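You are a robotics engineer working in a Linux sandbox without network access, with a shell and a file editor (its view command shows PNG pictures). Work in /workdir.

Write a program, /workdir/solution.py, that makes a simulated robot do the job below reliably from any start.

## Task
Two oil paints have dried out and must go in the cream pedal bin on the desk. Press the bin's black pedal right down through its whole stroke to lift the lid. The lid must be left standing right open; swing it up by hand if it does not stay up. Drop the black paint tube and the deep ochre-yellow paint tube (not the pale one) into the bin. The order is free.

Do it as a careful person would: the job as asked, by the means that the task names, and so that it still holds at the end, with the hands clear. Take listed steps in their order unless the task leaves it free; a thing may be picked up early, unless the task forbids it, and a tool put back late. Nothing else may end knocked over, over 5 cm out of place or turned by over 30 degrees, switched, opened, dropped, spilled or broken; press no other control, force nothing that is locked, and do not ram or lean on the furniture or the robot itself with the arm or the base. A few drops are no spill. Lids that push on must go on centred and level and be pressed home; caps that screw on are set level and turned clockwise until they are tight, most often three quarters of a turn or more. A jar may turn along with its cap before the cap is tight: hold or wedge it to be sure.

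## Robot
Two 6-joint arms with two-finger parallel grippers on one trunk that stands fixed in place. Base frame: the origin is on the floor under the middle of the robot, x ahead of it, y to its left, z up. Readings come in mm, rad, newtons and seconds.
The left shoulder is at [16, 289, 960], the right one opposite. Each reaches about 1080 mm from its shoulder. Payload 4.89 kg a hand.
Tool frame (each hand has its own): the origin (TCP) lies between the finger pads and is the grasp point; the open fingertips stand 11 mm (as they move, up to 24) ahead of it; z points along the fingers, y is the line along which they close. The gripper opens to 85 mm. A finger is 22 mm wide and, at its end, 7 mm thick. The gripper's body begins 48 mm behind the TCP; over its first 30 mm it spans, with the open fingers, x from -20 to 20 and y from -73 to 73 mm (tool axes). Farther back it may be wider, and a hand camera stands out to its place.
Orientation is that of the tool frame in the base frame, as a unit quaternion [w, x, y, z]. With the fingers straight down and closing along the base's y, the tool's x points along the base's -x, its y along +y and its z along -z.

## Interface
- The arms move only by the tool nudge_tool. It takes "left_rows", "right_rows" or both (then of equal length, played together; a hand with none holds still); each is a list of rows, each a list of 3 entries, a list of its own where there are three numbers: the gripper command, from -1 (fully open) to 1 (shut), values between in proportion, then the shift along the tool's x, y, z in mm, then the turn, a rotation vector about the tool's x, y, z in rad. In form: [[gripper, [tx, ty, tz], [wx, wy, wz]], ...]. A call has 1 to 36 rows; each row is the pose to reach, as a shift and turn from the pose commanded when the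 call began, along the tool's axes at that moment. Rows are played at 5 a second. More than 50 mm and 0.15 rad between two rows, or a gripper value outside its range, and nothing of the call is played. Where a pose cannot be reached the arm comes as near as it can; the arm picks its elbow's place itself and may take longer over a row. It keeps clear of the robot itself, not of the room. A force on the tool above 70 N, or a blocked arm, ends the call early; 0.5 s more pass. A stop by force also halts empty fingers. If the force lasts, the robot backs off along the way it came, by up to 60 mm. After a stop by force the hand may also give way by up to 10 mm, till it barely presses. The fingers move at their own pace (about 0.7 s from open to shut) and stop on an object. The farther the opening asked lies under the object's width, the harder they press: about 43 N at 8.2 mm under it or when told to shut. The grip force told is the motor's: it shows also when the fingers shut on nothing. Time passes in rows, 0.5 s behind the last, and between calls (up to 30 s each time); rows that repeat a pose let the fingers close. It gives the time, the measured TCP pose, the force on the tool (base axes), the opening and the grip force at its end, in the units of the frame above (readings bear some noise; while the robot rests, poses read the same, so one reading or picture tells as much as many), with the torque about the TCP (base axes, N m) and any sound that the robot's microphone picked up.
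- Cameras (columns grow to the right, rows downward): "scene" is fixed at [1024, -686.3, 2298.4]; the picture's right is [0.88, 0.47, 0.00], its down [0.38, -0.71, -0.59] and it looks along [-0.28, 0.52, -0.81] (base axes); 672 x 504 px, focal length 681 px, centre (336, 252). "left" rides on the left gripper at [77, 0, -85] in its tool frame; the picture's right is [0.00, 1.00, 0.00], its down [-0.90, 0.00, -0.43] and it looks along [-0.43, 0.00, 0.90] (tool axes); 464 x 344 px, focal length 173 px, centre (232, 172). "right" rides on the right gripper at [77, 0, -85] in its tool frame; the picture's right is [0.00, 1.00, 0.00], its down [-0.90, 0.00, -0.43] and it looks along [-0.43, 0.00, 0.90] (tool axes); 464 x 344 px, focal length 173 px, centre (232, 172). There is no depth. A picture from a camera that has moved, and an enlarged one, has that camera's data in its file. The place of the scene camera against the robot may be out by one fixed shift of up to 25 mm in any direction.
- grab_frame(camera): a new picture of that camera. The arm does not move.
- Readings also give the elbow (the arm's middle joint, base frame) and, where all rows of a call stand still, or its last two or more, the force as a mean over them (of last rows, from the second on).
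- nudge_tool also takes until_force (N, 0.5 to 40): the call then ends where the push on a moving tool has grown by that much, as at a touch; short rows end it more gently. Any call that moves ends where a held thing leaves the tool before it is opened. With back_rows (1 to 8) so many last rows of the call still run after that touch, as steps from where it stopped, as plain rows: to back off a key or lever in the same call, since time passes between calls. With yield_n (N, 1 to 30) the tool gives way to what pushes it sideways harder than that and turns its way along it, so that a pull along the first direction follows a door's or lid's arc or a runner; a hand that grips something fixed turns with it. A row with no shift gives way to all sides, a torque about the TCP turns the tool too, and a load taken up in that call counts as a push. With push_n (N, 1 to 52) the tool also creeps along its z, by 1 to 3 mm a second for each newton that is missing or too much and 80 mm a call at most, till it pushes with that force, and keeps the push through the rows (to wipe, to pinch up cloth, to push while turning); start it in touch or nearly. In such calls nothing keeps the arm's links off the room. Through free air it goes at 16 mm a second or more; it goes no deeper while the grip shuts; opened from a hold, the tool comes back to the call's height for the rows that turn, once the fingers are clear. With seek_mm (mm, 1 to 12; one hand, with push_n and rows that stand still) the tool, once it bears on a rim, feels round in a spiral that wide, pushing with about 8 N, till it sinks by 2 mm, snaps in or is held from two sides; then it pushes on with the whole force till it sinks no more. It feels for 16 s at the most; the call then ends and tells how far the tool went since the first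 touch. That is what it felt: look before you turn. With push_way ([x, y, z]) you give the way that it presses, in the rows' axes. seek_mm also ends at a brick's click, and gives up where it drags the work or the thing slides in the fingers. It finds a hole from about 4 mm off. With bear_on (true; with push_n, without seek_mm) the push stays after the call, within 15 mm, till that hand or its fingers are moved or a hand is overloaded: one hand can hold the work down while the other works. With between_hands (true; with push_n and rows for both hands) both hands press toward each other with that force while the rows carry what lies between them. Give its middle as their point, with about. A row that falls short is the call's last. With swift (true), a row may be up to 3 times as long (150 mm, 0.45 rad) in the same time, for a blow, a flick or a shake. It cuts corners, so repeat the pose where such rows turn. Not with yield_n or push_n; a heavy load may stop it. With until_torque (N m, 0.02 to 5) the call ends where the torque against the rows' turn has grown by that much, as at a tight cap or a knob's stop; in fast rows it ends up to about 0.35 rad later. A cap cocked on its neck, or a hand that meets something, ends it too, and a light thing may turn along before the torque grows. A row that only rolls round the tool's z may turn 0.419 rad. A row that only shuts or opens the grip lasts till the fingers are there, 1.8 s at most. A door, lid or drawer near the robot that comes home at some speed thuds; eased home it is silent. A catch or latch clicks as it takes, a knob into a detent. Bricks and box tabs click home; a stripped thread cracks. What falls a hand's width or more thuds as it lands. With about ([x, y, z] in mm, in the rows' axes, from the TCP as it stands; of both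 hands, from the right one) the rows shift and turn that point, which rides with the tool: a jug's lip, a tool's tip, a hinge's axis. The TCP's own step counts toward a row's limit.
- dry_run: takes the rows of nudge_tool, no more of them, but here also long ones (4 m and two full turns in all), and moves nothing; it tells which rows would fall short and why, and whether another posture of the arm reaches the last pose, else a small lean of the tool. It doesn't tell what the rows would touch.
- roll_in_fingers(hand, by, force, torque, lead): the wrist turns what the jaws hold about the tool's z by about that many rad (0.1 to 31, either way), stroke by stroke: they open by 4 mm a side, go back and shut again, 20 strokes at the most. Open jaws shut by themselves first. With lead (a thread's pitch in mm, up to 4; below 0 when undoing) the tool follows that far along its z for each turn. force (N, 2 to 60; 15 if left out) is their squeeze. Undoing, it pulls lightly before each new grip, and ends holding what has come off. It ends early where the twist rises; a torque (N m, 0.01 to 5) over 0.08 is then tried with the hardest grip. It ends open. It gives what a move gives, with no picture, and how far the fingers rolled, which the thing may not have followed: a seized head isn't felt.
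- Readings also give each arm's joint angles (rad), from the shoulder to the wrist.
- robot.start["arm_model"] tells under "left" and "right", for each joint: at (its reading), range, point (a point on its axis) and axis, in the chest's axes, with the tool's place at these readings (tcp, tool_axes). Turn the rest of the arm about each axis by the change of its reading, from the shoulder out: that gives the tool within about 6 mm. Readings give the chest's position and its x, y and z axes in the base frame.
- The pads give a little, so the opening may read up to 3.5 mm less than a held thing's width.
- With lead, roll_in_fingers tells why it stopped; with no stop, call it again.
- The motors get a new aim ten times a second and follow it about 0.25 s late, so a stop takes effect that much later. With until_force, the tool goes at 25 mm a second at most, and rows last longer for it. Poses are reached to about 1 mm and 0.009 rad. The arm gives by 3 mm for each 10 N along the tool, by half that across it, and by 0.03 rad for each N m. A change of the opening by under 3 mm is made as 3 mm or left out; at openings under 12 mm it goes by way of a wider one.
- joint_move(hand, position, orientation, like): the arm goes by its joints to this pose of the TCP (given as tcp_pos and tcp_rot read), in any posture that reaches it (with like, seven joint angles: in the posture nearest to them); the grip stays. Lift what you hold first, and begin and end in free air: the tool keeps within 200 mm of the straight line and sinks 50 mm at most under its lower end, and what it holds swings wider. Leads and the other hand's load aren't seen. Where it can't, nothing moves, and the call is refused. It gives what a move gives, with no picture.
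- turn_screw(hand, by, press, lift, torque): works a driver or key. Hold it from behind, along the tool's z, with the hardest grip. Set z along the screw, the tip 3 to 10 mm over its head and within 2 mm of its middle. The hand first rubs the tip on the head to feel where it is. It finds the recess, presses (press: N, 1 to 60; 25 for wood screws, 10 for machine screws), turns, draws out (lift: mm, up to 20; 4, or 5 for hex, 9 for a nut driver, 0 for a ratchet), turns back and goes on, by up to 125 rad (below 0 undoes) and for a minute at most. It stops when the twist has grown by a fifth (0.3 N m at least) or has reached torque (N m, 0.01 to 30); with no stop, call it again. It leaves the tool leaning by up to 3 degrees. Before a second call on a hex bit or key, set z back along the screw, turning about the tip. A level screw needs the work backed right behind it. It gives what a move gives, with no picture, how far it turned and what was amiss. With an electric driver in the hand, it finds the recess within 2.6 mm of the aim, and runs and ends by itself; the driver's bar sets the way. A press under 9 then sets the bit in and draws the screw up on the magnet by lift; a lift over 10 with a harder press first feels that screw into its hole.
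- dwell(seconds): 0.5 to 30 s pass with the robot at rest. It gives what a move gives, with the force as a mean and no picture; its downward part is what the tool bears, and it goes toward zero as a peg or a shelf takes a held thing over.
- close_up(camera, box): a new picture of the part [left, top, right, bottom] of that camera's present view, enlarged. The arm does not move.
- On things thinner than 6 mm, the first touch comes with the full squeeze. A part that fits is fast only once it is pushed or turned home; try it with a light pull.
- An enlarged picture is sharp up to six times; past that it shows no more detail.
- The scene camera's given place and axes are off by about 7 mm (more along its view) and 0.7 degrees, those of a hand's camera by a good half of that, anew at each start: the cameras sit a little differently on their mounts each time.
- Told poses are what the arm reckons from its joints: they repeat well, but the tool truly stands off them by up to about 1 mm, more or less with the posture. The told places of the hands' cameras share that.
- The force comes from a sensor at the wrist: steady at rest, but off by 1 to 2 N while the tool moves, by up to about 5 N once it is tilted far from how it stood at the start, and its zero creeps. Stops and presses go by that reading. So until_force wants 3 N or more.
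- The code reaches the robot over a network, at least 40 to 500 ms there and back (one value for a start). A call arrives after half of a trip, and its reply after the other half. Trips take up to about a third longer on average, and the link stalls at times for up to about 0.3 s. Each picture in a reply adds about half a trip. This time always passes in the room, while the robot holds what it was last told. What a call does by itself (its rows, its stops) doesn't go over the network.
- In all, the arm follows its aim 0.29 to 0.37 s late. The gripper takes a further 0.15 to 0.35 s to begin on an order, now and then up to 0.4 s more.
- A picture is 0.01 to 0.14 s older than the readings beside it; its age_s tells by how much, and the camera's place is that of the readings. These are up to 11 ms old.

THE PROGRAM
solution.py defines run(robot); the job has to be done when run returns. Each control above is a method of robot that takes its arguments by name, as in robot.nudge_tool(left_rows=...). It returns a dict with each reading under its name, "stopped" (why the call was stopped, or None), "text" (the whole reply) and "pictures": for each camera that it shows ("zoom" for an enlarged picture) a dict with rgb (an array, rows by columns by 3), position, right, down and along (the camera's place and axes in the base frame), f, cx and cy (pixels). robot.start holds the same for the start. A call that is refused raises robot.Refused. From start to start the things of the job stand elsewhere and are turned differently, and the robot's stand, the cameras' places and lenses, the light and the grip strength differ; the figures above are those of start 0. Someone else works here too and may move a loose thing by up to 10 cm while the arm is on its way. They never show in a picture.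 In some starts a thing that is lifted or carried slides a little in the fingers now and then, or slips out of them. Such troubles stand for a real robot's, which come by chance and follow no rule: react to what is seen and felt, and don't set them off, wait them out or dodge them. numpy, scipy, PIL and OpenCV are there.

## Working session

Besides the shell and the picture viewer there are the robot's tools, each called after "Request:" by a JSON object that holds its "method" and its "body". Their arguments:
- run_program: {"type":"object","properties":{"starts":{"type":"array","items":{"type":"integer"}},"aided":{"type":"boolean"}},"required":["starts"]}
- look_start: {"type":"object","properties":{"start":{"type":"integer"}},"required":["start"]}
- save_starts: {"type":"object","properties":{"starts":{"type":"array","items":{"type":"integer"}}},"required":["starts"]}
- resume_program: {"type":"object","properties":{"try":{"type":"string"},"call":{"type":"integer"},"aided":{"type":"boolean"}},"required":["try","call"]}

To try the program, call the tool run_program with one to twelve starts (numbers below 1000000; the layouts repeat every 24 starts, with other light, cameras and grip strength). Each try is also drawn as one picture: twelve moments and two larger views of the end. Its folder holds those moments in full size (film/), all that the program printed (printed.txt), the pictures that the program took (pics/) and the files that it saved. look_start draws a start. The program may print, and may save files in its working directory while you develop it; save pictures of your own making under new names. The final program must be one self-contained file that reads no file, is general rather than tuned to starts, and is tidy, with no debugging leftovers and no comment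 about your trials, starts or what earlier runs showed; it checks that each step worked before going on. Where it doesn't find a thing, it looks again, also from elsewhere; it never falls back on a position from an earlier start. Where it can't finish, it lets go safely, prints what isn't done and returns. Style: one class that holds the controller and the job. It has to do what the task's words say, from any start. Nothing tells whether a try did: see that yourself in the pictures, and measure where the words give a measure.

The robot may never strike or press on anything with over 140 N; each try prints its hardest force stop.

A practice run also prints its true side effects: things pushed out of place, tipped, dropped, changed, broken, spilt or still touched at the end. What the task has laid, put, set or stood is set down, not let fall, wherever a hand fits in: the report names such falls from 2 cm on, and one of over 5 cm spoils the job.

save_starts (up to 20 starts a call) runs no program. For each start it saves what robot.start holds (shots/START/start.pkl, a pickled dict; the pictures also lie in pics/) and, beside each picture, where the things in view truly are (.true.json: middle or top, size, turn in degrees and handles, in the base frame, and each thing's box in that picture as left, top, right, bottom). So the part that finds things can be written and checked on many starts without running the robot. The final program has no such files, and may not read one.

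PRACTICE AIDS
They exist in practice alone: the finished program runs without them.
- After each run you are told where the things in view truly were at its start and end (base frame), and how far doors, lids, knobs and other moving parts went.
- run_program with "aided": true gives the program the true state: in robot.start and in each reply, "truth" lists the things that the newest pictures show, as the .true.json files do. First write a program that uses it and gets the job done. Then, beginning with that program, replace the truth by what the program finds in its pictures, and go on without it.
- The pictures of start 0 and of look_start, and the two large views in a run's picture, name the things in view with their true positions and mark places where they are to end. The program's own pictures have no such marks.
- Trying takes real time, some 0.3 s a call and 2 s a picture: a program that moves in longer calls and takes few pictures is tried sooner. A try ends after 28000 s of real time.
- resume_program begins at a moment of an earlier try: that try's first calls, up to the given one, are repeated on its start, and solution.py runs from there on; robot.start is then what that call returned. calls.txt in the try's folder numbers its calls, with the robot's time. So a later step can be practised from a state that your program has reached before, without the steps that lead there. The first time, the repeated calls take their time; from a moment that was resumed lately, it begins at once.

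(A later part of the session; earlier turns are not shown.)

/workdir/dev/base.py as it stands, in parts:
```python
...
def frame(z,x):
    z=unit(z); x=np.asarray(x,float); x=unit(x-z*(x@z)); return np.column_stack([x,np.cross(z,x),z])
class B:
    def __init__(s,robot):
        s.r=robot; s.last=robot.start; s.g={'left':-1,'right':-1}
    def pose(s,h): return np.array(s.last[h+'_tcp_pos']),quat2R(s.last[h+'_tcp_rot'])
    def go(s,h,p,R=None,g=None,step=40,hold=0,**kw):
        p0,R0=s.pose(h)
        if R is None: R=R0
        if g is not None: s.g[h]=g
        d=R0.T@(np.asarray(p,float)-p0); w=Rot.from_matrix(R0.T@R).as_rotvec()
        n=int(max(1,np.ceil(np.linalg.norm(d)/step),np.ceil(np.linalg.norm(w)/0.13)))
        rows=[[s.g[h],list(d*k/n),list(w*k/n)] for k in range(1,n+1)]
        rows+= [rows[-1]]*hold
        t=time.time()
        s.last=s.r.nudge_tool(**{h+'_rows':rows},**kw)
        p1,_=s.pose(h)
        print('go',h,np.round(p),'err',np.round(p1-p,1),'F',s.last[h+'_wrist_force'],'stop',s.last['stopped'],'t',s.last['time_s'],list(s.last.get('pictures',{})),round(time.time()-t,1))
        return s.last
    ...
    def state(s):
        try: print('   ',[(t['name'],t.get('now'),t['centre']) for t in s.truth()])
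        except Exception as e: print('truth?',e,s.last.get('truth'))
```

View /workdir/runs/004_start0/pics/025_zoom.png

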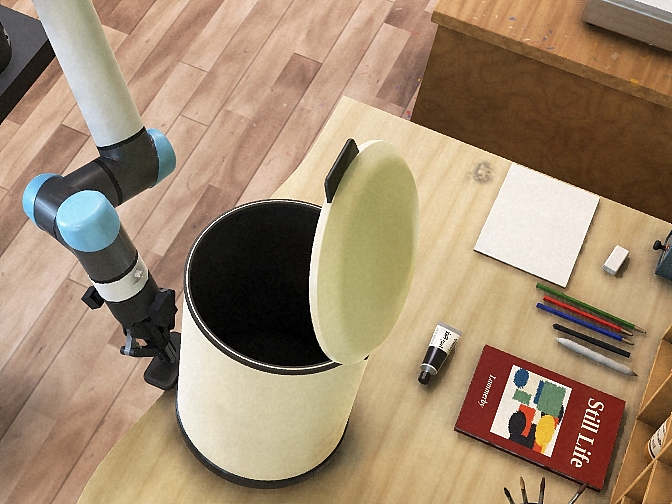

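View /workdir/runs/003_start0/pics/002_zoom.png

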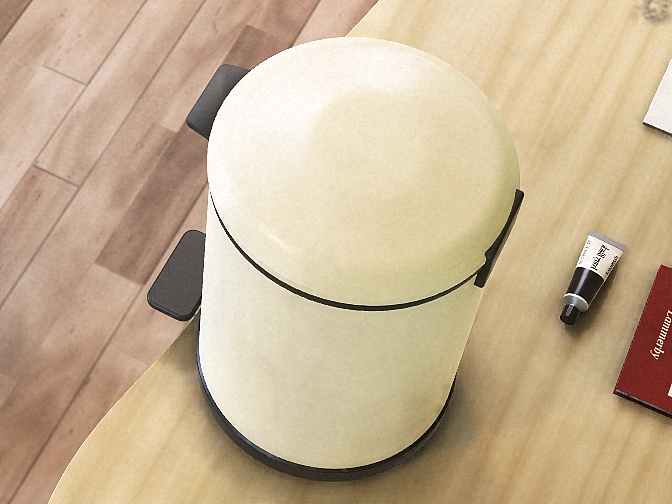

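```bash
cd /workdir; cat > dev/common.py <<'E'
import numpy as np, cv2, pickle, json
def load(s): return pickle.load(open(f'/workdir/shots/{s}/start.pkl','rb'))
def truth(s):
    th=json.load(open(f'/workdir/shots/{s}/pics/000_scene.true.json'))['things']
    T={t['name']:t for t in th if 'tube' not in t['name']}
    T['tubes']=[t for t in th if 'tube' in t['name']]
    return T
def proj(p,P):
    d=np.asarray(P,float)-p['position']; z=d@p['along']
    return np.stack([p['cx']+p['f']*(d@p['right'])/z,p['cy']+p['f']*(d@p['down'])/z],-1)
def ray(p,u,v):
    return np.asarray(p['along'])+(u-p['cx'])/p['f']*np.asarray(p['right'])+(v-p['cy'])/p['f']*np.asarray(p['down'])
def onz(p,u,v,z):
    r=ray(p,u,v); return p['position']+r*(z-p['position'][2])/r[2]
def loadpic(path):
    p=json.load(open(path+'.json')); p={k:(np.array(v) if isinstance(v,list) else v) for k,v in p.items()}
    p['rgb']=cv2.imread(path+'.png')[...,::-1].copy(); return p
def rect(p,z,x0,x1,y0,y1,res):
    X,Y=np.meshgrid(np.arange(x0,x1,res),np.arange(y0,y1,res))
    uv=proj(p,np.stack([X,Y,np.full(X.shape,z)],-1)).astype(np.float32)-.5
    return cv2.remap(p['rgb'],uv[...,0],uv[...,1],cv2.INTER_LINEAR)
E
cat > dev/reg.py <<'E'
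from common import *
sift=cv2.SIFT_create(contrastThreshold=0.01)
res=1.5;x0,x1,y0,y1=200,1700,-1300,1100
F={}
for s in range(24):
    im=rect(load(s)['pictures']['scene'],788,x0,x1,y0,y1,res)
    k,d=sift.detectAndCompute(cv2.cvtColor(im,cv2.COLOR_RGB2GRAY),None)
    F[s]=(np.array([a.pt for a in k])*res+[x0,y0],d,im)
def reg(a,b):
    m=cv2.BFMatcher().knnMatch(F[a][1],F[b][1],k=2); m=[x for x,y in m if x.distance<.8*y.distance]
    A=F[a][0][[x.queryIdx for x in m]];Bp=F[b][0][[x.trainIdx for x in m]]
    if len(m)<4: return None,0
    M,inl=cv2.estimateAffinePartial2D(A,Bp,ransacReprojThreshold=6)
    if M is None or abs(np.hypot(M[0,0],M[0,1])-1)>.03: return None,0
    M[:,:2]/=np.hypot(M[0,0],M[0,1]); i=inl[:,0]>0; M[:,2]=(Bp[i]-A[i]@M[:,:2].T).mean(0)
    return np.vstack([M,[0,0,1]]),int(inl.sum())
T={0:np.eye(3)};C={}
for a in range(24):
    for b in range(24):
        if a!=b: C[a,b]=reg(a,b)
while len(T)<24:
    n,a,b=max((C[a,b][1],a,b) for a in range(24) if a not in T for b in T)
    if n==0: break
    T[a]=T[b]@C[a,b][0]; print(a,b,n,np.round(np.degrees(np.arctan2(T[a][1,0],T[a][0,0])),1),T[a][:2,2].round())
pickle.dump(T,open('desk.pkl','wb'))
# mosaic in start-0 frame
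ims=[]
for s in T:
    S=np.array([[res,0,x0],[0,res,y0],[0,0,1]]);M=np.linalg.inv(S)@T[s]@S
    w=cv2.warpAffine(F[s][2],M[:2],F[0][2].shape[1::-1]).astype(np.float16);w[w.sum(-1)<1]=np.nan;ims.append(w)
A=np.stack(ims);im=np.concatenate([np.nan_to_num(np.nanmedian(A[:,i:i+100].astype(np.float32),0)) for i in range(0,A.shape[1],100)]).astype(np.uint8)
im=np.ascontiguousarray(im.transpose(1,0,2)[::-1,::-1]);H,W=im.shape[:2]
px=lambda q:(int(W-1-(q[1]-y0)/res),int(H-1-(q[0]-x0)/res))
for s in T:
    t=truth(s)
    for u in t['tubes']:
        q=T[s]@[*u['centre'][:2],1];cv2.circle(im,px(q),4,(255,0,0),-1);cv2.putText(im,str(s),px(q),0,.5,(0,0,255),1)
    q=T[s]@[*t['rag bin']['centre'][:2],1];cv2.circle(im,px(q),4,(0,160,0),-1)
cv2.imwrite('mosaic.png',im[...,::-1])
E
cd dev; python3 reg.py 2>/dev/null
```

```text
21 0 273 -0.8 [-5. 52.]
4 21 225 -2.1 [-57. -34.]
3 0 152 -1.5 [ -37. -429.]
2 3 424 -1.7 [  25. -520.]
13 0 151 -0.4 [29. 48.]
14 13 310 0.4 [ 66. 192.]
17 13 171 -0.5 [  23. -536.]
5 17 186 -0.7 [ 127. -562.]
8 5 239 0.2 [ 206. -688.]
12 8 340 -0.4 [ 215. -571.]
10 12 201 -1.4 [56.  4.]
20 10 390 -0.5 [  51. -306.]
22 20 597 -0.4 [  -4. -229.]
9 20 383 -45.5 [  93. -273.]
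23 10 316 -1.2 [32.  1.]
1 23 421 -0.8 [ 123. -119.]
6 20 271 -1.2 [  30. -272.]
16 23 239 -0.7 [  62. -452.]
7 16 225 -1.2 [ 133. -448.]
19 12 192 -0.4 [ 399. -485.]
15 12 127 -1.2 [290.  26.]
18 15 227 -0.4 [276.  43.]
11 12 60 -45.2 [403.  87.]
```

View /workdir/dev/mosaic.png

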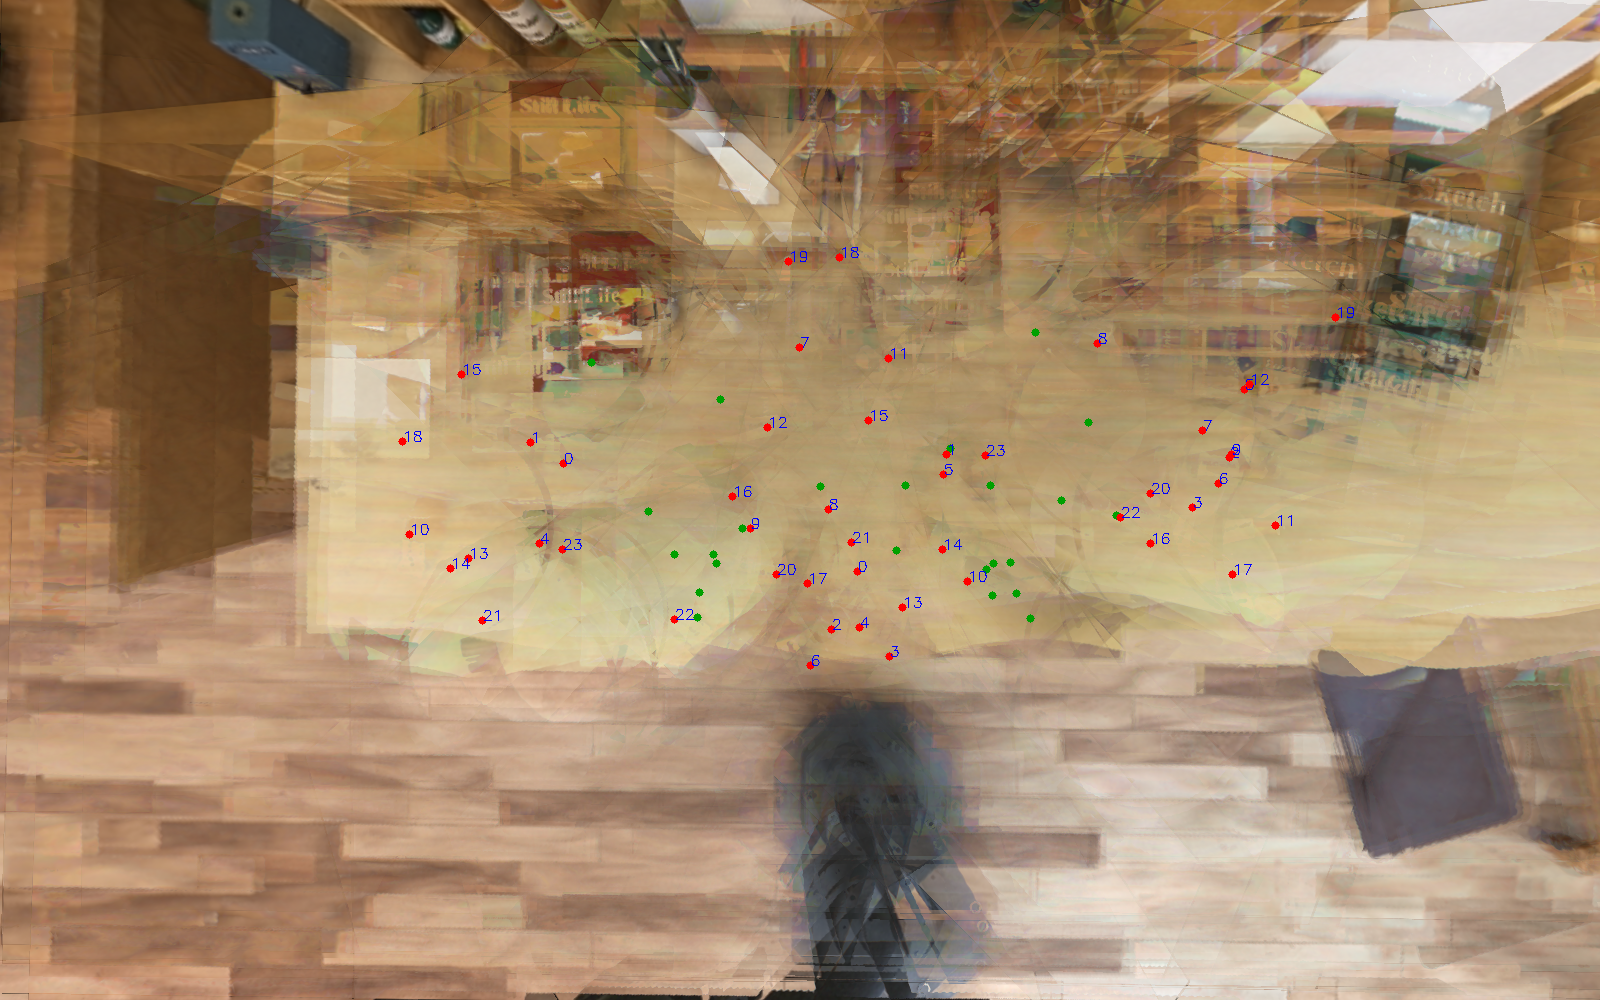

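```bash
cd /workdir/dev; python3 - <<'E'
s=open('reg.py').read()
s=s.replace("k,d=sift.detectAndCompute(cv2.cvtColor(im,cv2.COLOR_RGB2GRAY),None)","""X,Y=np.meshgrid(np.arange(x0,x1,res),np.arange(y0,y1,res))
    if s in(9,11):
        c=truth(s)['rag bin']['centre'];dd=(X-c[0])*.707+(Y-c[1])*.707
        mk=(dd>120)&(dd<480)
    else: mk=(X>truth(s)['rag bin']['centre'][0]+120)&(X<1400)&(Y<800)
    k,d=sift.detectAndCompute(cv2.cvtColor(im,cv2.COLOR_RGB2GRAY),mk.astype(np.uint8))""")
open('reg.py','w').write(s)
E
python3 reg.py 2>/dev/null; python3 -c "
import cv2
im=cv2.imread('mosaic.png');cv2.imwrite('mosaic.png',im[:760,200:])"
```

```text
10 0 177 -1.3 [10. 27.]
13 10 166 -0.4 [29. 47.]
23 10 115 -0.5 [-24.  39.]
1 23 162 -0.3 [ 74. -70.]
21 23 116 -1.0 [-27. -52.]
14 21 131 0.2 [ 38. 130.]
4 14 123 -1.5 [  57. -152.]
8 13 104 0.3 [  51. -143.]
12 8 281 -0.2 [  9. -30.]
5 8 237 -0.3 [ 10. -21.]
2 12 184 -1.2 [-12. -26.]
7 8 149 -0.9 [15. 43.]
16 7 150 0.5 [ 71. -27.]
17 12 135 0.4 [45.  3.]
9 2 133 -45.3 [-17.  44.]
20 9 145 -0.3 [ 13. 120.]
19 8 118 -0.9 [11. 57.]
22 9 113 0.1 [17. 89.]
3 2 111 -1.0 [ 35. -14.]
15 21 103 -2.7 [-1. 22.]
18 15 176 -2.2 [-14.  50.]
6 20 70 -0.7 [ 87. 132.]
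11 3 64 -44.7 [189. 628.]
```

View /workdir/dev/mosaic.png

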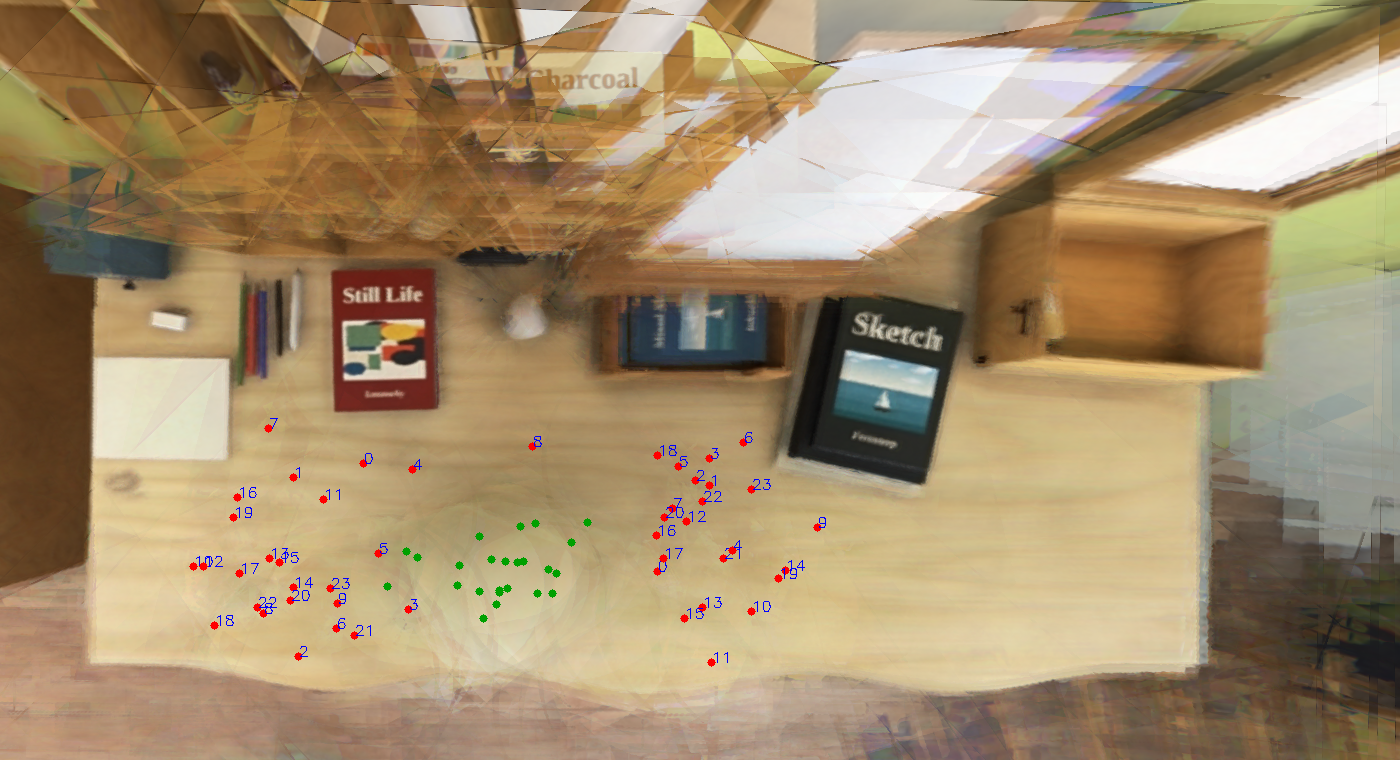

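```bash
cd /workdir/dev; cat > kin0.py <<'E'
from common import *
from scipy.spatial.transform import Rotation as Rot
np.set_printoptions(precision=2,suppress=True,linewidth=150)
for s in (0,1,6):
  d=load(s)
  for h in('left','right'):
    m=d['arm_model'][h];idx=[0,1,3,4,5,6]
    P=np.array(m['point'])[idx];A=np.array(m['axis'])[idx];q=np.array(m['at'])[idx]
    tcp=np.array(m['tcp']);R=np.array(m['tool_axes']).T
    P=P.copy();A=A/np.linalg.norm(A,axis=1)[:,None]
    for j in range(5,-1,-1):
        r=Rot.from_rotvec(-A[j]*q[j]).as_matrix()
        P[j+1:]=(P[j+1:]-P[j])@r.T+P[j];A[j+1:]=A[j+1:]@r.T;tcp=r@(tcp-P[j])+P[j];R=r@R
    print(s,h,'P',P.tolist() and P.round(1).tolist(),'\n A',A.round(3).tolist(),'\n tcp',tcp,'Rcols',R.T.round(3).tolist())
E
python3 kin0.py; cat ../runs/003_start0/pics/001_zoom.json; head -22 ../runs/003_start0/printed.txt | cut -c1-300 | tail -6
```

```text
0 left P [[60.0, 420.0, 0.0], [60.0, 282.1, 0.0], [60.0, 413.0, 425.0], [60.0, 413.0, 817.0], [60.1, 286.0, 817.0], [160.1, 186.0, 817.0]] 
 A [[0.0, 0.0, -1.0], [-0.0, 1.0, 0.0], [-0.0, 1.0, 0.0], [0.0, -1.0, -0.0], [1.0, 0.0, -0.0], [-0.0, 1.0, 0.0]] 
 tcp [160.1   43.99 817.01] Rcols [[-1.0, -0.0, 0.0], [-0.0, 0.0, -1.0], [0.0, -1.0, -0.0]]
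0 right P [[60.0, -420.0, 0.0], [60.0, -282.0, 0.0], [60.0, -413.0, 424.9], [59.9, -412.9, 817.0], [59.9, -286.0, 817.0], [159.9, -186.0, 817.1]] 
 A [[0.0, 0.0, 1.0], [-0.0, 1.0, 0.0], [-0.0, 1.0, 0.0], [0.0, -1.0, -0.0], [-1.0, -0.0, -0.0], [-0.0, 1.0, -0.0]] 
 tcp [159.98 -43.99 817.09] Rcols [[-1.0, -0.0, -0.0], [-0.0, 0.0, 1.0], [-0.0, 1.0, -0.0]]
1 left P [[60.0, 420.0, 0.0], [60.0, 282.0, 0.0], [60.0, 413.0, 425.0], [60.1, 413.0, 817.0], [60.0, 286.0, 817.0], [160.1, 186.0, 817.0]] 
 A [[0.0, 0.0, -1.0], [0.0, 1.0, 0.0], [0.0, 1.0, -0.0], [-0.0, -1.0, 0.0], [1.0, -0.0, -0.0], [0.0, 1.0, 0.0]] 
 tcp [160.04  44.05 817.02] Rcols [[-1.0, 0.0, 0.0], [-0.0, 0.0, -1.0], [-0.0, -1.0, -0.0]]
1 right P [[60.0, -420.0, 0.0], [60.0, -282.0, 0.0], [60.0, -413.0, 425.0], [60.0, -413.0, 817.0], [60.0, -286.0, 817.0], [160.0, -186.0, 817.1]] 
 A [[0.0, 0.0, 1.0], [0.0, 1.0, 0.0], [0.0, 1.0, 0.0], [-0.0, -1.0, 0.0], [-1.0, 0.0, -0.0], [0.0, 1.0, 0.0]] 
 tcp [159.94 -43.91 817.12] Rcols [[-1.0, 0.0, -0.0], [-0.0, -0.0, 1.0], [0.0, 1.0, 0.0]]
6 left P [[60.0, 420.0, 0.0], [60.0, 282.0, 0.0], [60.1, 413.0, 425.0], [60.1, 413.0, 817.0], [60.1, 286.0, 817.0], [160.1, 185.9, 816.9]] 
 A [[0.0, 0.0, -1.0], [0.0, 1.0, 0.0], [0.0, 1.0, 0.0], [-0.0, -1.0, 0.0], [1.0, -0.0, -0.0], [0.0, 1.0, -0.0]] 
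 tcp [160.05  43.85 816.92] Rcols [[-1.0, 0.0, 0.0], [-0.0, -0.0, -1.0], [-0.0, -1.0, 0.0]]
6 right P [[60.0, -420.0, 0.0], [60.0, -282.0, 0.0], [60.0, -413.0, 425.0], [60.0, -413.0, 817.0], [59.9, -286.0, 817.0], [160.0, -186.0, 817.1]] 
 A [[0.0, 0.0, 1.0], [0.0, 1.0, 0.0], [0.0, 1.0, -0.0], [-0.0, -1.0, -0.0], [-1.0, 0.0, -0.0], [0.0, 1.0, -0.0]] 
 tcp [159.99 -43.96 817.06] Rcols [[-1.0, 0.0, -0.0], [-0.0, 0.0, 1.0], [0.0, 1.0, -0.0]]
{"position": [1024.0, -686.3, 2298.4], "right": [0.884, 0.4675, 0.0], "down": [0.3777, -0.7141, -0.5894], "along": [-0.2756, 0.521, -0.8078], "f": 2144.9, "cx": 953.4, "cy": 699.3, "age_s": 0.098}right_finger_force: 0.0
right_joint angles: [0.424, 0.316, 0.0, 0.106, 0.421, 1.569, 0.422]
right_elbow: [177.8, -359.3, 1364.0]
left joints allow a turn about the tool's z of: [3.491, -2.443]
chest position: [-0.3, 0.0, 960.1]
chest axes: [[1.0, 0.0, 0.0001], [0.0, 1.0, 0.0], [-0.0001, 0.0, 1.0]]
```

```bash
cd /workdir; python3 - <<'E'
s=open('dev/base.py').read()
s=s.replace("s.g={'left':-1,'right':-1}","s.g={'left':-1,'right':-1};s.cmd={}")
s=s.replace("        p0,R0=s.pose(h)\n","        p0,R0=s.cmd.get(h) or s.pose(h)\n")
s=s.replace("        p1,_=s.pose(h)\n","        p1,_=s.pose(h);s.cmd[h]=None if s.last['stopped'] else (np.asarray(p,float),R)\n")
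s=s.replace("print('   ',[(t['name'],t.get('now'),t['centre']) for t in s.truth()])","print('   ',[(t['name'][-5:],t.get('now'),t['centre']) for t in s.truth() if 'desk' not in t['name']])")
open('dev/base.py','w').write(s)
E
cat dev/base.py > solution.py; cat >> solution.py <<'E'
def run(robot):
    b=B(robot);b.g['left']=1;h='right'
    az=np.radians(25);z=np.array([np.cos(az),np.sin(az),-.1])
    R=frame(z,[0,0,-1])
    b.go(h,[640,-90,1370],R,g=-1)
    robot.grab_frame(camera='right');robot.close_up(camera='right',box=[116,60,348,232])
    robot.close_up(camera='scene',box=[150,50,450,275])
    piv=np.array([935,50,1129])
    def at(th,rho=200):
        th=np.radians(th);return piv+rho*np.array([-np.cos(th),0,np.sin(th)])-R[:,2]*24
    b.go(h,at(55),R,g=1)
    robot.close_up(camera='scene',box=[250,80,550,305])
    b.go(h,at(74),R,step=8);b.state()
    for th in (78,81,84,87,90):
        b.go(h,at(th),R,step=4);b.state()
        if [t for t in b.truth() if 'lid' in t['name']][0]['now']>92: break
    b.go(h,at(55),R);b.state()
    robot.grab_frame(camera='right')
    p,RL=b.pose('left')
    b.go('left',p+[0,0,60],RL,step=10);b.state()
    robot.close_up(camera='scene',box=[300,80,600,430])
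    print(robot.dry_run(right_rows=[[1,[0,0,400],[0,0,0]],[1,[0,0,800],[0,0,0]]]))
E
```

```text
(no output)
```

Request:
{"method": "resume_program", "body": {"try": "runs/004_start0", "call": 17, "aided": true}}

```text
start 0: the program ran to its end; ended at 47 s after 17 calls; force stops 0; side effects: none; picture: runs/005_start0/film.png
truly, at the start (base frame, mm): rag bin pedal middle [660.0, 50.0, 819.0], turned to -0.0 degrees (shut 0.0, open 6.0); rag bin lid middle [809.0, 50.0, 1143.0], turned to -0.0 degrees (shut 0.0, open 94.0); oil paint tube middle [1004.0, 254.0, 792.0], turned 88.0 degrees; rag bin middle [810.0, 50.0, 952.0], turned -90.0 degrees; oil paint tube middle [842.0, -187.0, 792.0], turned -162.0 degrees
truly, at the end (base frame, mm): rag bin pedal middle [660.0, 50.0, 819.0], turned to -0.0 degrees (shut 0.0, open 6.0); rag bin lid middle [952.0, 50.0, 1255.0], turned to 91.3 degrees (shut 0.0, open 94.0); oil paint tube middle [1004.0, 254.0, 792.0], turned 88.0 degrees; rag bin middle [810.0, 50.0, 952.0], turned -90.0 degrees; oil paint tube middle [842.0, -187.0, 792.0], turned -162.0 degrees; desk first upper drawer middle [836.0, 190.0, 717.0], slid to 0.0 (shut 0.0, open 336.0); desk first lower drawer middle [836.0, 190.0, 652.0], slid to 0.0 (shut 0.0, open 336.0)
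truly, parts that move: rag bin pedal turns from 0 (shut) to 6 (open) degrees: -0 at the start, -0 to 6.5 on the way, -0 at the end; rag bin lid turns from 0 (shut) to 94 (open) degrees: -0 at the start, -0 to 91.3 on the way, 91.3 at the end; desk first upper drawer slides from 0 (shut) to 336 (open) mm: 0 at the start, 0 to 0 on the way, 0 at the end; desk first lower drawer slides from 0 (shut) to 336 (open) mm: 0 at the start, 0 to 0 on the way, 0 at the end
40. 1331.] err [-0.2  0.3 -0.1] F [-3.0, 3.5, 5.8] stop None t 42.4 [] 9.4
    [('pedal', 6.5, [661.0, 50.0, 791.0]), ('n lid', 91.1, [952.0, 50.0, 1255.0]), (' tube', None, [1004.0, 254.0, 792.0]), ('g bin', None, [810.0, 50.0, 952.0]), (' tube', None, [842.0, -187.0, 792.0])]
go right [ 799.   40. 1295.] err [-0.5  0.2 -0.3] F [-2.7, 3.3, 5.5] stop None t 44.0 [] 10.6
    [('pedal', 6.5, [661.0, 50.0, 791.0]), ('n lid', 91.2, [952.0, 50.0, 1255.0]), (' tube', None, [1004.0, 254.0, 792.0]), ('g bin', None, [810.0, 50.0, 952.0]), (' tube', None, [842.0, -187.0, 792.0])]
go left [652.  49. 882.] err [-0.3 -0.3 -8.2] F [0.5, 0.6, -1.4] stop None t 46.4 [] 15.3
    [('pedal', -0.0, [660.0, 50.0, 819.0]), ('n lid', 91.3, [952.0, 50.0, 1255.0]), (' tube', None, [1004.0, 254.0, 792.0]), ('g bin', None, [810.0, 50.0, 952.0]), (' tube', None, [842.0, -187.0, 792.0])]
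{'stopped': None, 'text': 'right hand would fall short: row 1, 2 (row 1: joint 3 at its end (1 is at the shoulder); short by 227.0 mm and 0.0 rad; no clear posture reaches the last pose from here)', 'right hand would fall short': 'row 1, 2 (row 1: joint 3 at its end (1 is at the shoulder); short by 227.0 mm and 0.0 rad; no clear posture reaches the last pose from here)', 'truth': [{'name': 'rag bin pedal', 'centre': [660.0, 50.0, 819.0], 'handles': [[657.0, 50.0, 824.0]], 'moves': 'turns', 'axis': [0.0, -1.0, 0.0], 'pivot': [905.0, 50.0, 816.0], 'now': -0.0, 'shut_open': [0.0, 6.0]}, {'name': 'rag bin lid', 'centre': [952.0, 50.0, 1255.0], 'handles': [[943.0, 50.0, 1391.0]], 'moves': 'turns', 'axis': [0.0, 1.0, 0.0], 'pivot': [935.0, 50.0, 1129.0], 'now': 91.3, 'shut_open': [0.0, 94.0]}, {'name': 'oil paint tube', 'centre': [1004.0, 254.0, 792.0], 'size': [115.0, 38.0, 25.0], 'yaw': 88.0, 'tilt': 0, 'foot_top_z': [780.0, 805.0]}, {'name': 'rag bin', 'centre': [810.0, 50.0, 952.0], 'size': [250.0, 250.0, 345.0], 'yaw': -90.0, 'tilt': 0, 'foot_top_z': [780.0, 1125.0]}, {'name': 'oil paint tube', 'centre': [842.0, -187.0, 792.0], 'size': [115.0, 38.0, 25.0], 'yaw': -162.0, 'tilt': 0, 'foot_top_z': [780.0, 805.0]}, {'name': 'desk first upper drawer', 'centre': [836.0, 190.0, 717.0], 'handles': [[642.0, 360.0, 728.0]], 'moves': 'slides', 'axis': [-1.0, 0.0, 0.0], 'now': 0.0, 'shut_open': [0.0, 336.0]}, {'name': 'desk first lower drawer', 'centre': [836.0, 190.0, 652.0], 'handles': [[642.0, 360.0, 663.0]], 'moves': 'slides', 'axis': [-1.0, 0.0, 0.0], 'now': 0.0, 'shut_open': [0.0, 336.0]}], 'pictures': {}}
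```

```bash
cd /workdir; grep -A1 '^go' runs/005_start0/printed.txt | cut -c1-130 ; ls runs/005_start0/pics; python3 - <<'E'
from PIL import Image
import glob
fs=sorted(glob.glob('/workdir/runs/005_start0/pics/*.png'))
im=Image.new('RGB',(672*3,504*2))
for i,f in enumerate(fs[:6]):
    a=Image.open(f);print(f,a.size);im.paste(a,((i%3)*672,(i//3)*504))
im.save('/workdir/dev/v.png')
E
```

```text
go right [ 640  -90 1370] err [-1.1 -0.2 -0.1] F [-3.1, 3.1, 5.8] stop None t 28.2 [] 18.8
go right [ 799.   40. 1295.] err [-0.4  0.1 -0.5] F [-2.7, 3.7, 5.5] stop None t 31.9 [] 17.8
go right [ 858.   40. 1324.] err [-0.8  0.3 -0.4] F [-3.6, 3.2, 5.1] stop None t 34.9 [] 14.8
    [('pedal', 6.5, [661.0, 50.0, 791.0]), ('n lid', 75.8, [918.0, 50.0, 1255.0]), (' tube', None, [1004.0, 254.0, 792.0]), ('g bi
go right [ 872.   40. 1327.] err [ 0.   0.6 -0.2] F [-3.5, 3.3, 5.3] stop None t 36.5 [] 10.2
    [('pedal', 6.5, [661.0, 50.0, 791.0]), ('n lid', 79.8, [927.0, 50.0, 1256.0]), (' tube', None, [1004.0, 254.0, 792.0]), ('g bi
go right [ 882.   40. 1329.] err [-0.5  0.2 -0.3] F [-2.9, 2.8, 5.2] stop None t 38.0 [] 10.1
    [('pedal', 6.5, [661.0, 50.0, 791.0]), ('n lid', 82.5, [933.0, 50.0, 1256.0]), (' tube', None, [1004.0, 254.0, 792.0]), ('g bi
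go right [ 892.   40. 1330.] err [0.1 0.2 0. ] F [-3.4, 3.4, 5.7] stop None t 39.4 [] 10.1
    [('pedal', 6.5, [661.0, 50.0, 791.0]), ('n lid', 85.5, [939.0, 50.0, 1256.0]), (' tube', None, [1004.0, 254.0, 792.0]), ('g bi
go right [ 903.   40. 1331.] err [-1.1 -0.1  0.5] F [-3.0, 3.5, 5.3] stop None t 40.9 [] 9.0
    [('pedal', 6.5, [661.0, 50.0, 791.0]), ('n lid', 88.2, [945.0, 50.0, 1255.0]), (' tube', None, [1004.0, 254.0, 792.0]), ('g bi
go right [ 913.   40. 1331.] err [-0.2  0.3 -0.1] F [-3.0, 3.5, 5.8] stop None t 42.4 [] 9.4
    [('pedal', 6.5, [661.0, 50.0, 791.0]), ('n lid', 91.1, [952.0, 50.0, 1255.0]), (' tube', None, [1004.0, 254.0, 792.0]), ('g bi
go right [ 799.   40. 1295.] err [-0.5  0.2 -0.3] F [-2.7, 3.3, 5.5] stop None t 44.0 [] 10.6
    [('pedal', 6.5, [661.0, 50.0, 791.0]), ('n lid', 91.2, [952.0, 50.0, 1255.0]), (' tube', None, [1004.0, 254.0, 792.0]), ('g bi
go left [652.  49. 882.] err [-0.3 -0.3 -8.2] F [0.5, 0.6, -1.4] stop None t 46.4 [] 15.3
    [('pedal', -0.0, [660.0, 50.0, 819.0]), ('n lid', 91.3, [952.0, 50.0, 1255.0]), (' tube', None, [1004.0, 254.0, 792.0]), ('g b
026_right.json
026_right.png
027_zoom.json
027_zoom.png
029_zoom.json
029_zoom.png
031_zoom.json
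031_zoom.png
041_right.json
041_right.png
044_zoom.json
044_zoom.png
/workdir/runs/005_start0/pics/026_right.png (464, 344)
/workdir/runs/005_start0/pics/027_zoom.png (464, 344)
/workdir/runs/005_start0/pics/029_zoom.png (672, 504)
/workdir/runs/005_start0/pics/031_zoom.png (672, 504)
/workdir/runs/005_start0/pics/041_right.png (464, 344)
/workdir/runs/005_start0/pics/044_zoom.png (672, 504)
```

View /workdir/dev/v.png

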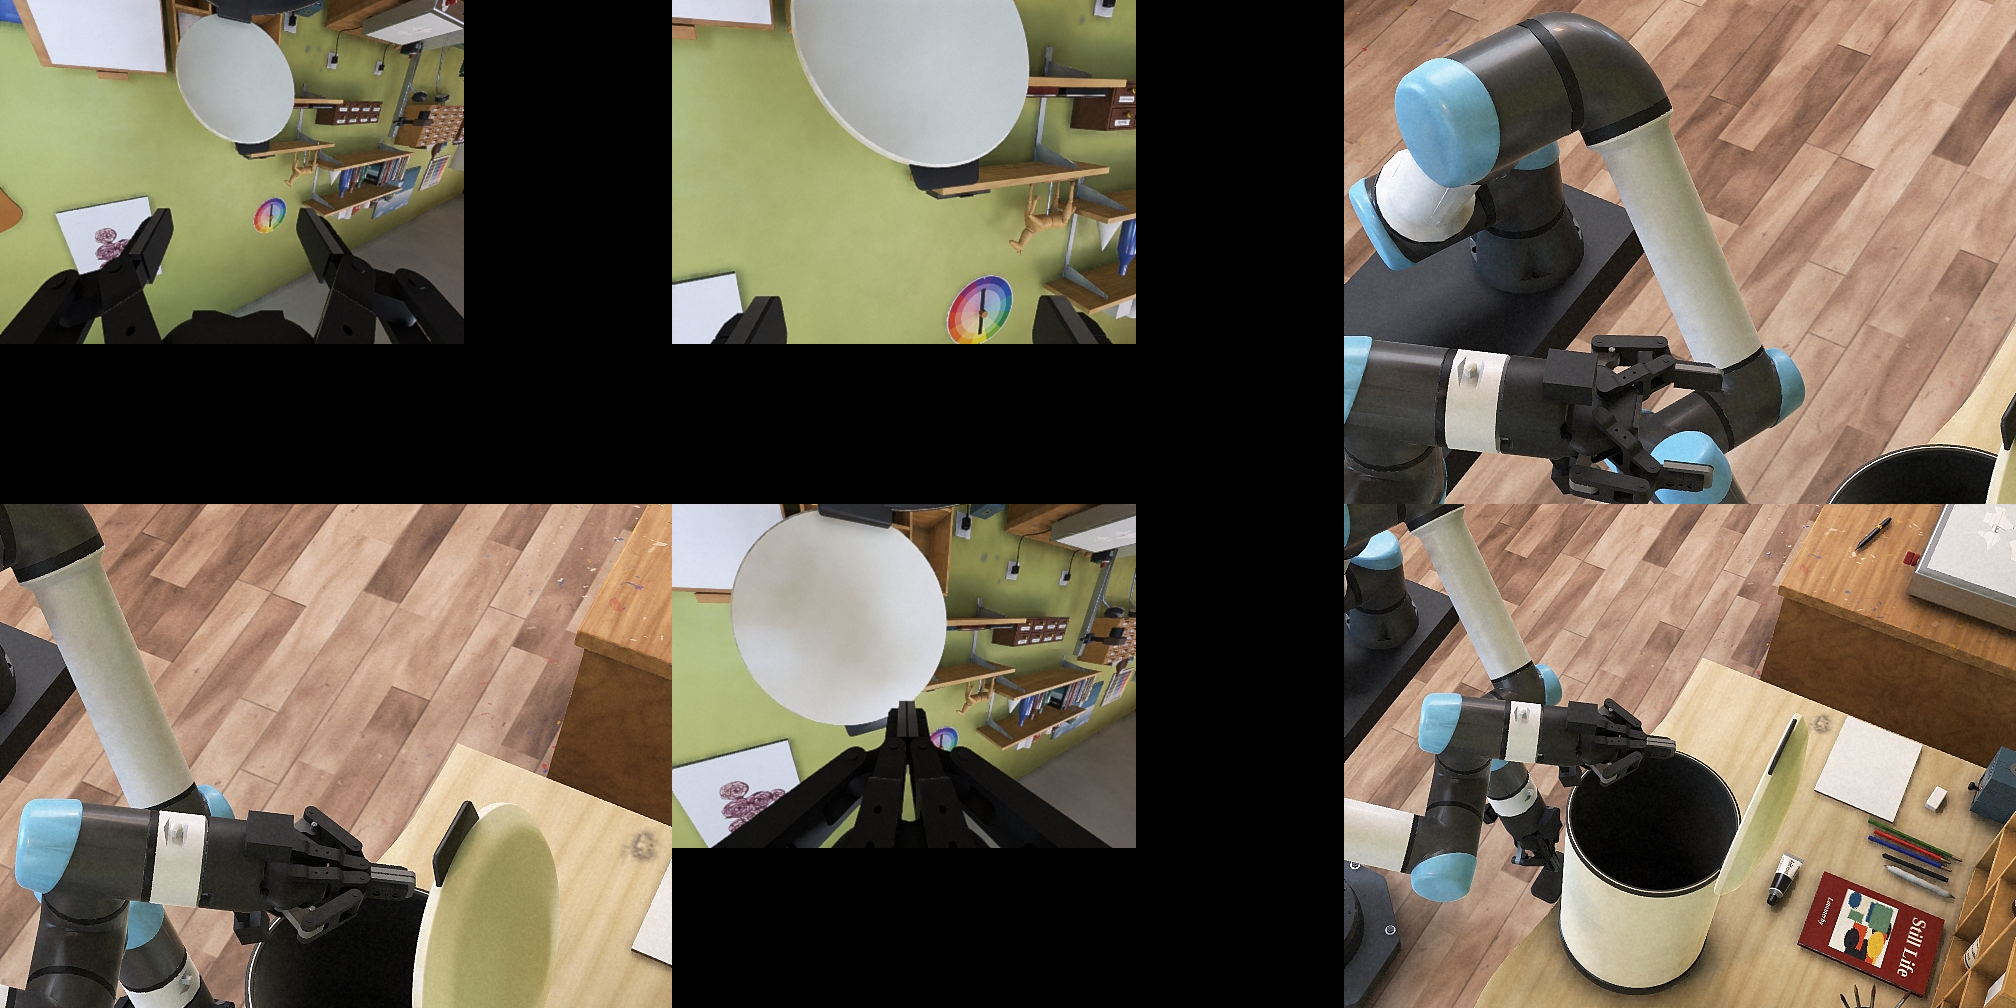

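```bash
cd /workdir; cat dev/base.py > solution.py; cat >> solution.py <<'E'
def zoom(robot,b,h,P,half):
    p,R=b.pose(h);c=R.T@(np.array(P)-p)-[77,0,-85]
    d=c@[-.43,0,.9];u=232+173.4*c[1]/d;v=172+173.4*(c@[-.9,0,-.43])/d
    u=np.clip(u,half,464-half);v=np.clip(v,half*.74,344-half*.74)
    return robot.close_up(camera=h,box=[int(u-half),int(v-half*.74),int(u+half),int(v+half*.74)])
def run(robot):
    b=B(robot);h='right'
    R=frame([.3,0,-1],[-1,0,0])
    b.go(h,[580,-60,1250],R);zoom(robot,b,h,[680,50,1131],60);zoom(robot,b,h,[680,50,824],40)
    b.go(h,[780,-215,900],frame([.25,-.1,-1],[-1,0,0]));zoom(robot,b,h,[842,-187,792],70);robot.grab_frame(camera=h)
    b.go(h,[620,-150,1170],R)
    az=np.radians(65);R=frame([np.cos(az),np.sin(az),0],[0,0,-1])
    b.go(h,[650,-60,1200],R);zoom(robot,b,h,[680,50,1131],45)
    az=np.radians(20);R=frame([np.cos(az),np.sin(az),0.05],[0,0,-1])
    piv=np.array([935,50,1129])
    def at(th,rho):
        th=np.radians(th);m=np.array([np.sin(th),0,np.cos(th)]);s=R.T@m
        return piv+rho*np.array([-np.cos(th),0,np.sin(th)])-R@[11*np.sign(s[0]),0,24]
    b.go(h,at(-3,330),R,g=1);robot.grab_frame(camera=h)
    b.go(h,at(-3,262),R,step=15);b.state();robot.grab_frame(camera=h)
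    for th,rho in((5,262),(15,262),(20,252),(25,240),(35,200),(50,170),(65,150),(78,150)):
        b.go(h,at(th,rho),R,step=12);b.state()
        if th==15: zoom(robot,b,h,at(th,rho),70)
    b.go(h,at(70,150),R,step=8);b.state()
    b.last=robot.dwell(seconds=1);b.state()
E
```

```text
(no output)
```

Request:
{"method": "run_program", "body": {"starts": [0], "aided": true}}

```text
start 0: the program ran to its end; ended at 35 s after 24 calls; force stops 0; side effects: rag bin was pushed out of place; rag bin lid is still touched; picture: runs/006_start0/film.png
truly, at the start (base frame, mm): rag bin pedal middle [660.0, 50.0, 819.0], turned to -0.0 degrees (shut 0.0, open 6.0); rag bin lid middle [809.0, 50.0, 1143.0], turned to -0.0 degrees (shut 0.0, open 94.0); oil paint tube middle [1004.0, 254.0, 792.0], turned 88.0 degrees; rag bin middle [810.0, 50.0, 952.0], turned -90.0 degrees; oil paint tube middle [842.0, -187.0, 792.0], turned -162.0 degrees
truly, at the end (base frame, mm): rag bin pedal middle [713.0, 51.0, 819.0], turned to -0.0 degrees (shut 0.0, open 6.0); rag bin lid middle [926.0, 51.0, 1240.0], turned to 54.5 degrees (shut 0.0, open 94.0); oil paint tube middle [1004.0, 254.0, 792.0], turned 88.0 degrees; rag bin middle [863.0, 51.0, 952.0], turned -90.0 degrees; oil paint tube middle [842.0, -187.0, 792.0], turned -162.0 degrees
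truly, parts that move: rag bin pedal turns from 0 (shut) to 6 (open) degrees: -0 at the start, -0 to -0 on the way, -0 at the end; rag bin lid turns from 0 (shut) to 94 (open) degrees: -0 at the start, -0 to 61.2 on the way, 54.5 at the end; desk second upper drawer slides from 0 (shut) to 336 (open) mm: 0 at the start, 0 to 0 on the way, 0 at the end; desk second lower drawer slides from 0 (shut) to 336 (open) mm: 0 at the start, 0 to 0 on the way, 0 at the end; table easel drawer slides from 0 (shut) to 120 (open) mm: 110 at the start, 110 to 110 on the way, 110 at the end; desk first upper drawer slides from 0 (shut) to 336 (open) mm: 0 at the start, 0 to 0 on the way, 0 at the end
10.3
    [('pedal', -0.0, [660.0, 50.0, 819.0]), ('n lid', 14.7, [817.0, 50.0, 1175.0]), (' tube', None, [1004.0, 254.0, 792.0]), ('g bin', None, [810.0, 50.0, 952.0]), (' tube', None, [842.0, -187.0, 792.0])]
go right [ 676.   42. 1203.] err [0.3 0.5 0.1] F [-4.0, 4.2, 4.4] stop None t 23.1 [] 10.6
    [('pedal', -0.0, [660.0, 50.0, 819.0]), ('n lid', 19.8, [821.0, 50.0, 1185.0]), (' tube', None, [1004.0, 254.0, 792.0]), ('g bin', None, [810.0, 50.0, 952.0]), (' tube', None, [842.0, -187.0, 792.0])]
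go right [ 695.   42. 1218.] err [-4.1  1.   2.4] F [-11.6, 3.5, 8.0] stop None t 24.6 [] 9.9
    [('pedal', -0.0, [665.0, 51.0, 819.0]), ('n lid', 24.4, [832.0, 50.0, 1194.0]), (' tube', None, [1004.0, 254.0, 792.0]), ('g bin', None, [815.0, 50.0, 953.0]), (' tube', None, [842.0, -187.0, 792.0])]
go right [ 749.   42. 1232.] err [-3.5  0.4  3.4] F [-11.3, 4.0, 8.5] stop None t 26.4 [] 11.6
    [('pedal', -0.0, [712.0, 51.0, 819.0]), ('n lid', 28.3, [883.0, 51.0, 1201.0]), (' tube', None, [1004.0, 254.0, 792.0]), ('g bin', None, [862.0, 51.0, 953.0]), (' tube', None, [842.0, -187.0, 792.0])]
go right [ 804.   42. 1247.] err [0.1 0.2 0.3] F [-4.3, 3.2, 4.9] stop None t 28.3 [] 10.6
    [('pedal', -0.0, [713.0, 51.0, 819.0]), ('n lid', 39.7, [900.0, 51.0, 1220.0]), (' tube', None, [1004.0, 254.0, 792.0]), ('g bin', None, [863.0, 51.0, 952.0]), (' tube', None, [842.0, -187.0, 792.0])]
go right [ 850.   42. 1253.] err [-0.2  0.2  0.5] F [-4.4, 3.6, 5.3] stop None t 29.9 [] 8.9
    [('pedal', -0.0, [713.0, 51.0, 819.0]), ('n lid', 50.5, [919.0, 51.0, 1235.0]), (' tube', None, [1004.0, 254.0, 792.0]), ('g bin', None, [863.0, 51.0, 952.0]), (' tube', None, [842.0, -187.0, 792.0])]
go right [ 882.   42. 1264.] err [-0.5  0.3  0.5] F [-4.0, 4.1, 5.5] stop None t 31.4 [] 8.7
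    [('pedal', -0.0, [713.0, 51.0, 819.0]), ('n lid', 61.2, [940.0, 51.0, 1246.0]), (' tube', None, [1004.0, 254.0, 792.0]), ('g bin', None, [863.0, 51.0, 952.0]), (' tube', None, [842.0, -187.0, 792.0])]
go right [ 862.   42. 1258.] err [-0.4  0.4  0.4] F [-3.2, 3.8, 5.0] stop None t 32.8 [] 9.1
    [('pedal', -0.0, [713.0, 51.0, 819.0]), ('n lid', 54.5, [926.0, 51.0, 1240.0]), (' tube', None, [1004.0, 254.0, 792.0]), ('g bin', None, [863.0, 51.0, 952.0]), (' tube', None, [842.0, -187.0, 792.0])]
    [('pedal', -0.0, [713.0, 51.0, 819.0]), ('n lid', 54.5, [926.0, 51.0, 1240.0]), (' tube', None, [1004.0, 254.0, 792.0]), ('g bin', None, [863.0, 51.0, 952.0]), (' tube', None, [842.0, -187.0, 792.0])]
```

```bash
cd /workdir; cat > dev/sheet.py <<'E'
import sys
from PIL import Image
def sheet(fs,cols=4,out='/workdir/dev/v.png',w=464,h=344):
    im=Image.new('RGB',(w*cols,h*((len(fs)+cols-1)//cols)))
    for i,f in enumerate(fs):
        a=Image.open(f) if isinstance(f,str) else Image.fromarray(f)
        im.paste(a.convert('RGB').resize((w,h),Image.LANCZOS),((i%cols)*w,(i//cols)*h))
    im.save(out)
if __name__=='__main__': sheet(sys.argv[2:],int(sys.argv[1]))
E
ls runs/006_start0/pics/*png; python3 dev/sheet.py 4 $(ls runs/006_start0/pics/*png | grep -v 000_)
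```

```text
runs/006_start0/pics/000_left.png
runs/006_start0/pics/000_right.png
runs/006_start0/pics/000_scene.png
runs/006_start0/pics/002_zoom.png
runs/006_start0/pics/003_zoom.png
runs/006_start0/pics/006_zoom.png
runs/006_start0/pics/007_right.png
runs/006_start0/pics/011_zoom.png
runs/006_start0/pics/013_right.png
runs/006_start0/pics/015_right.png
runs/006_start0/pics/019_zoom.png
```

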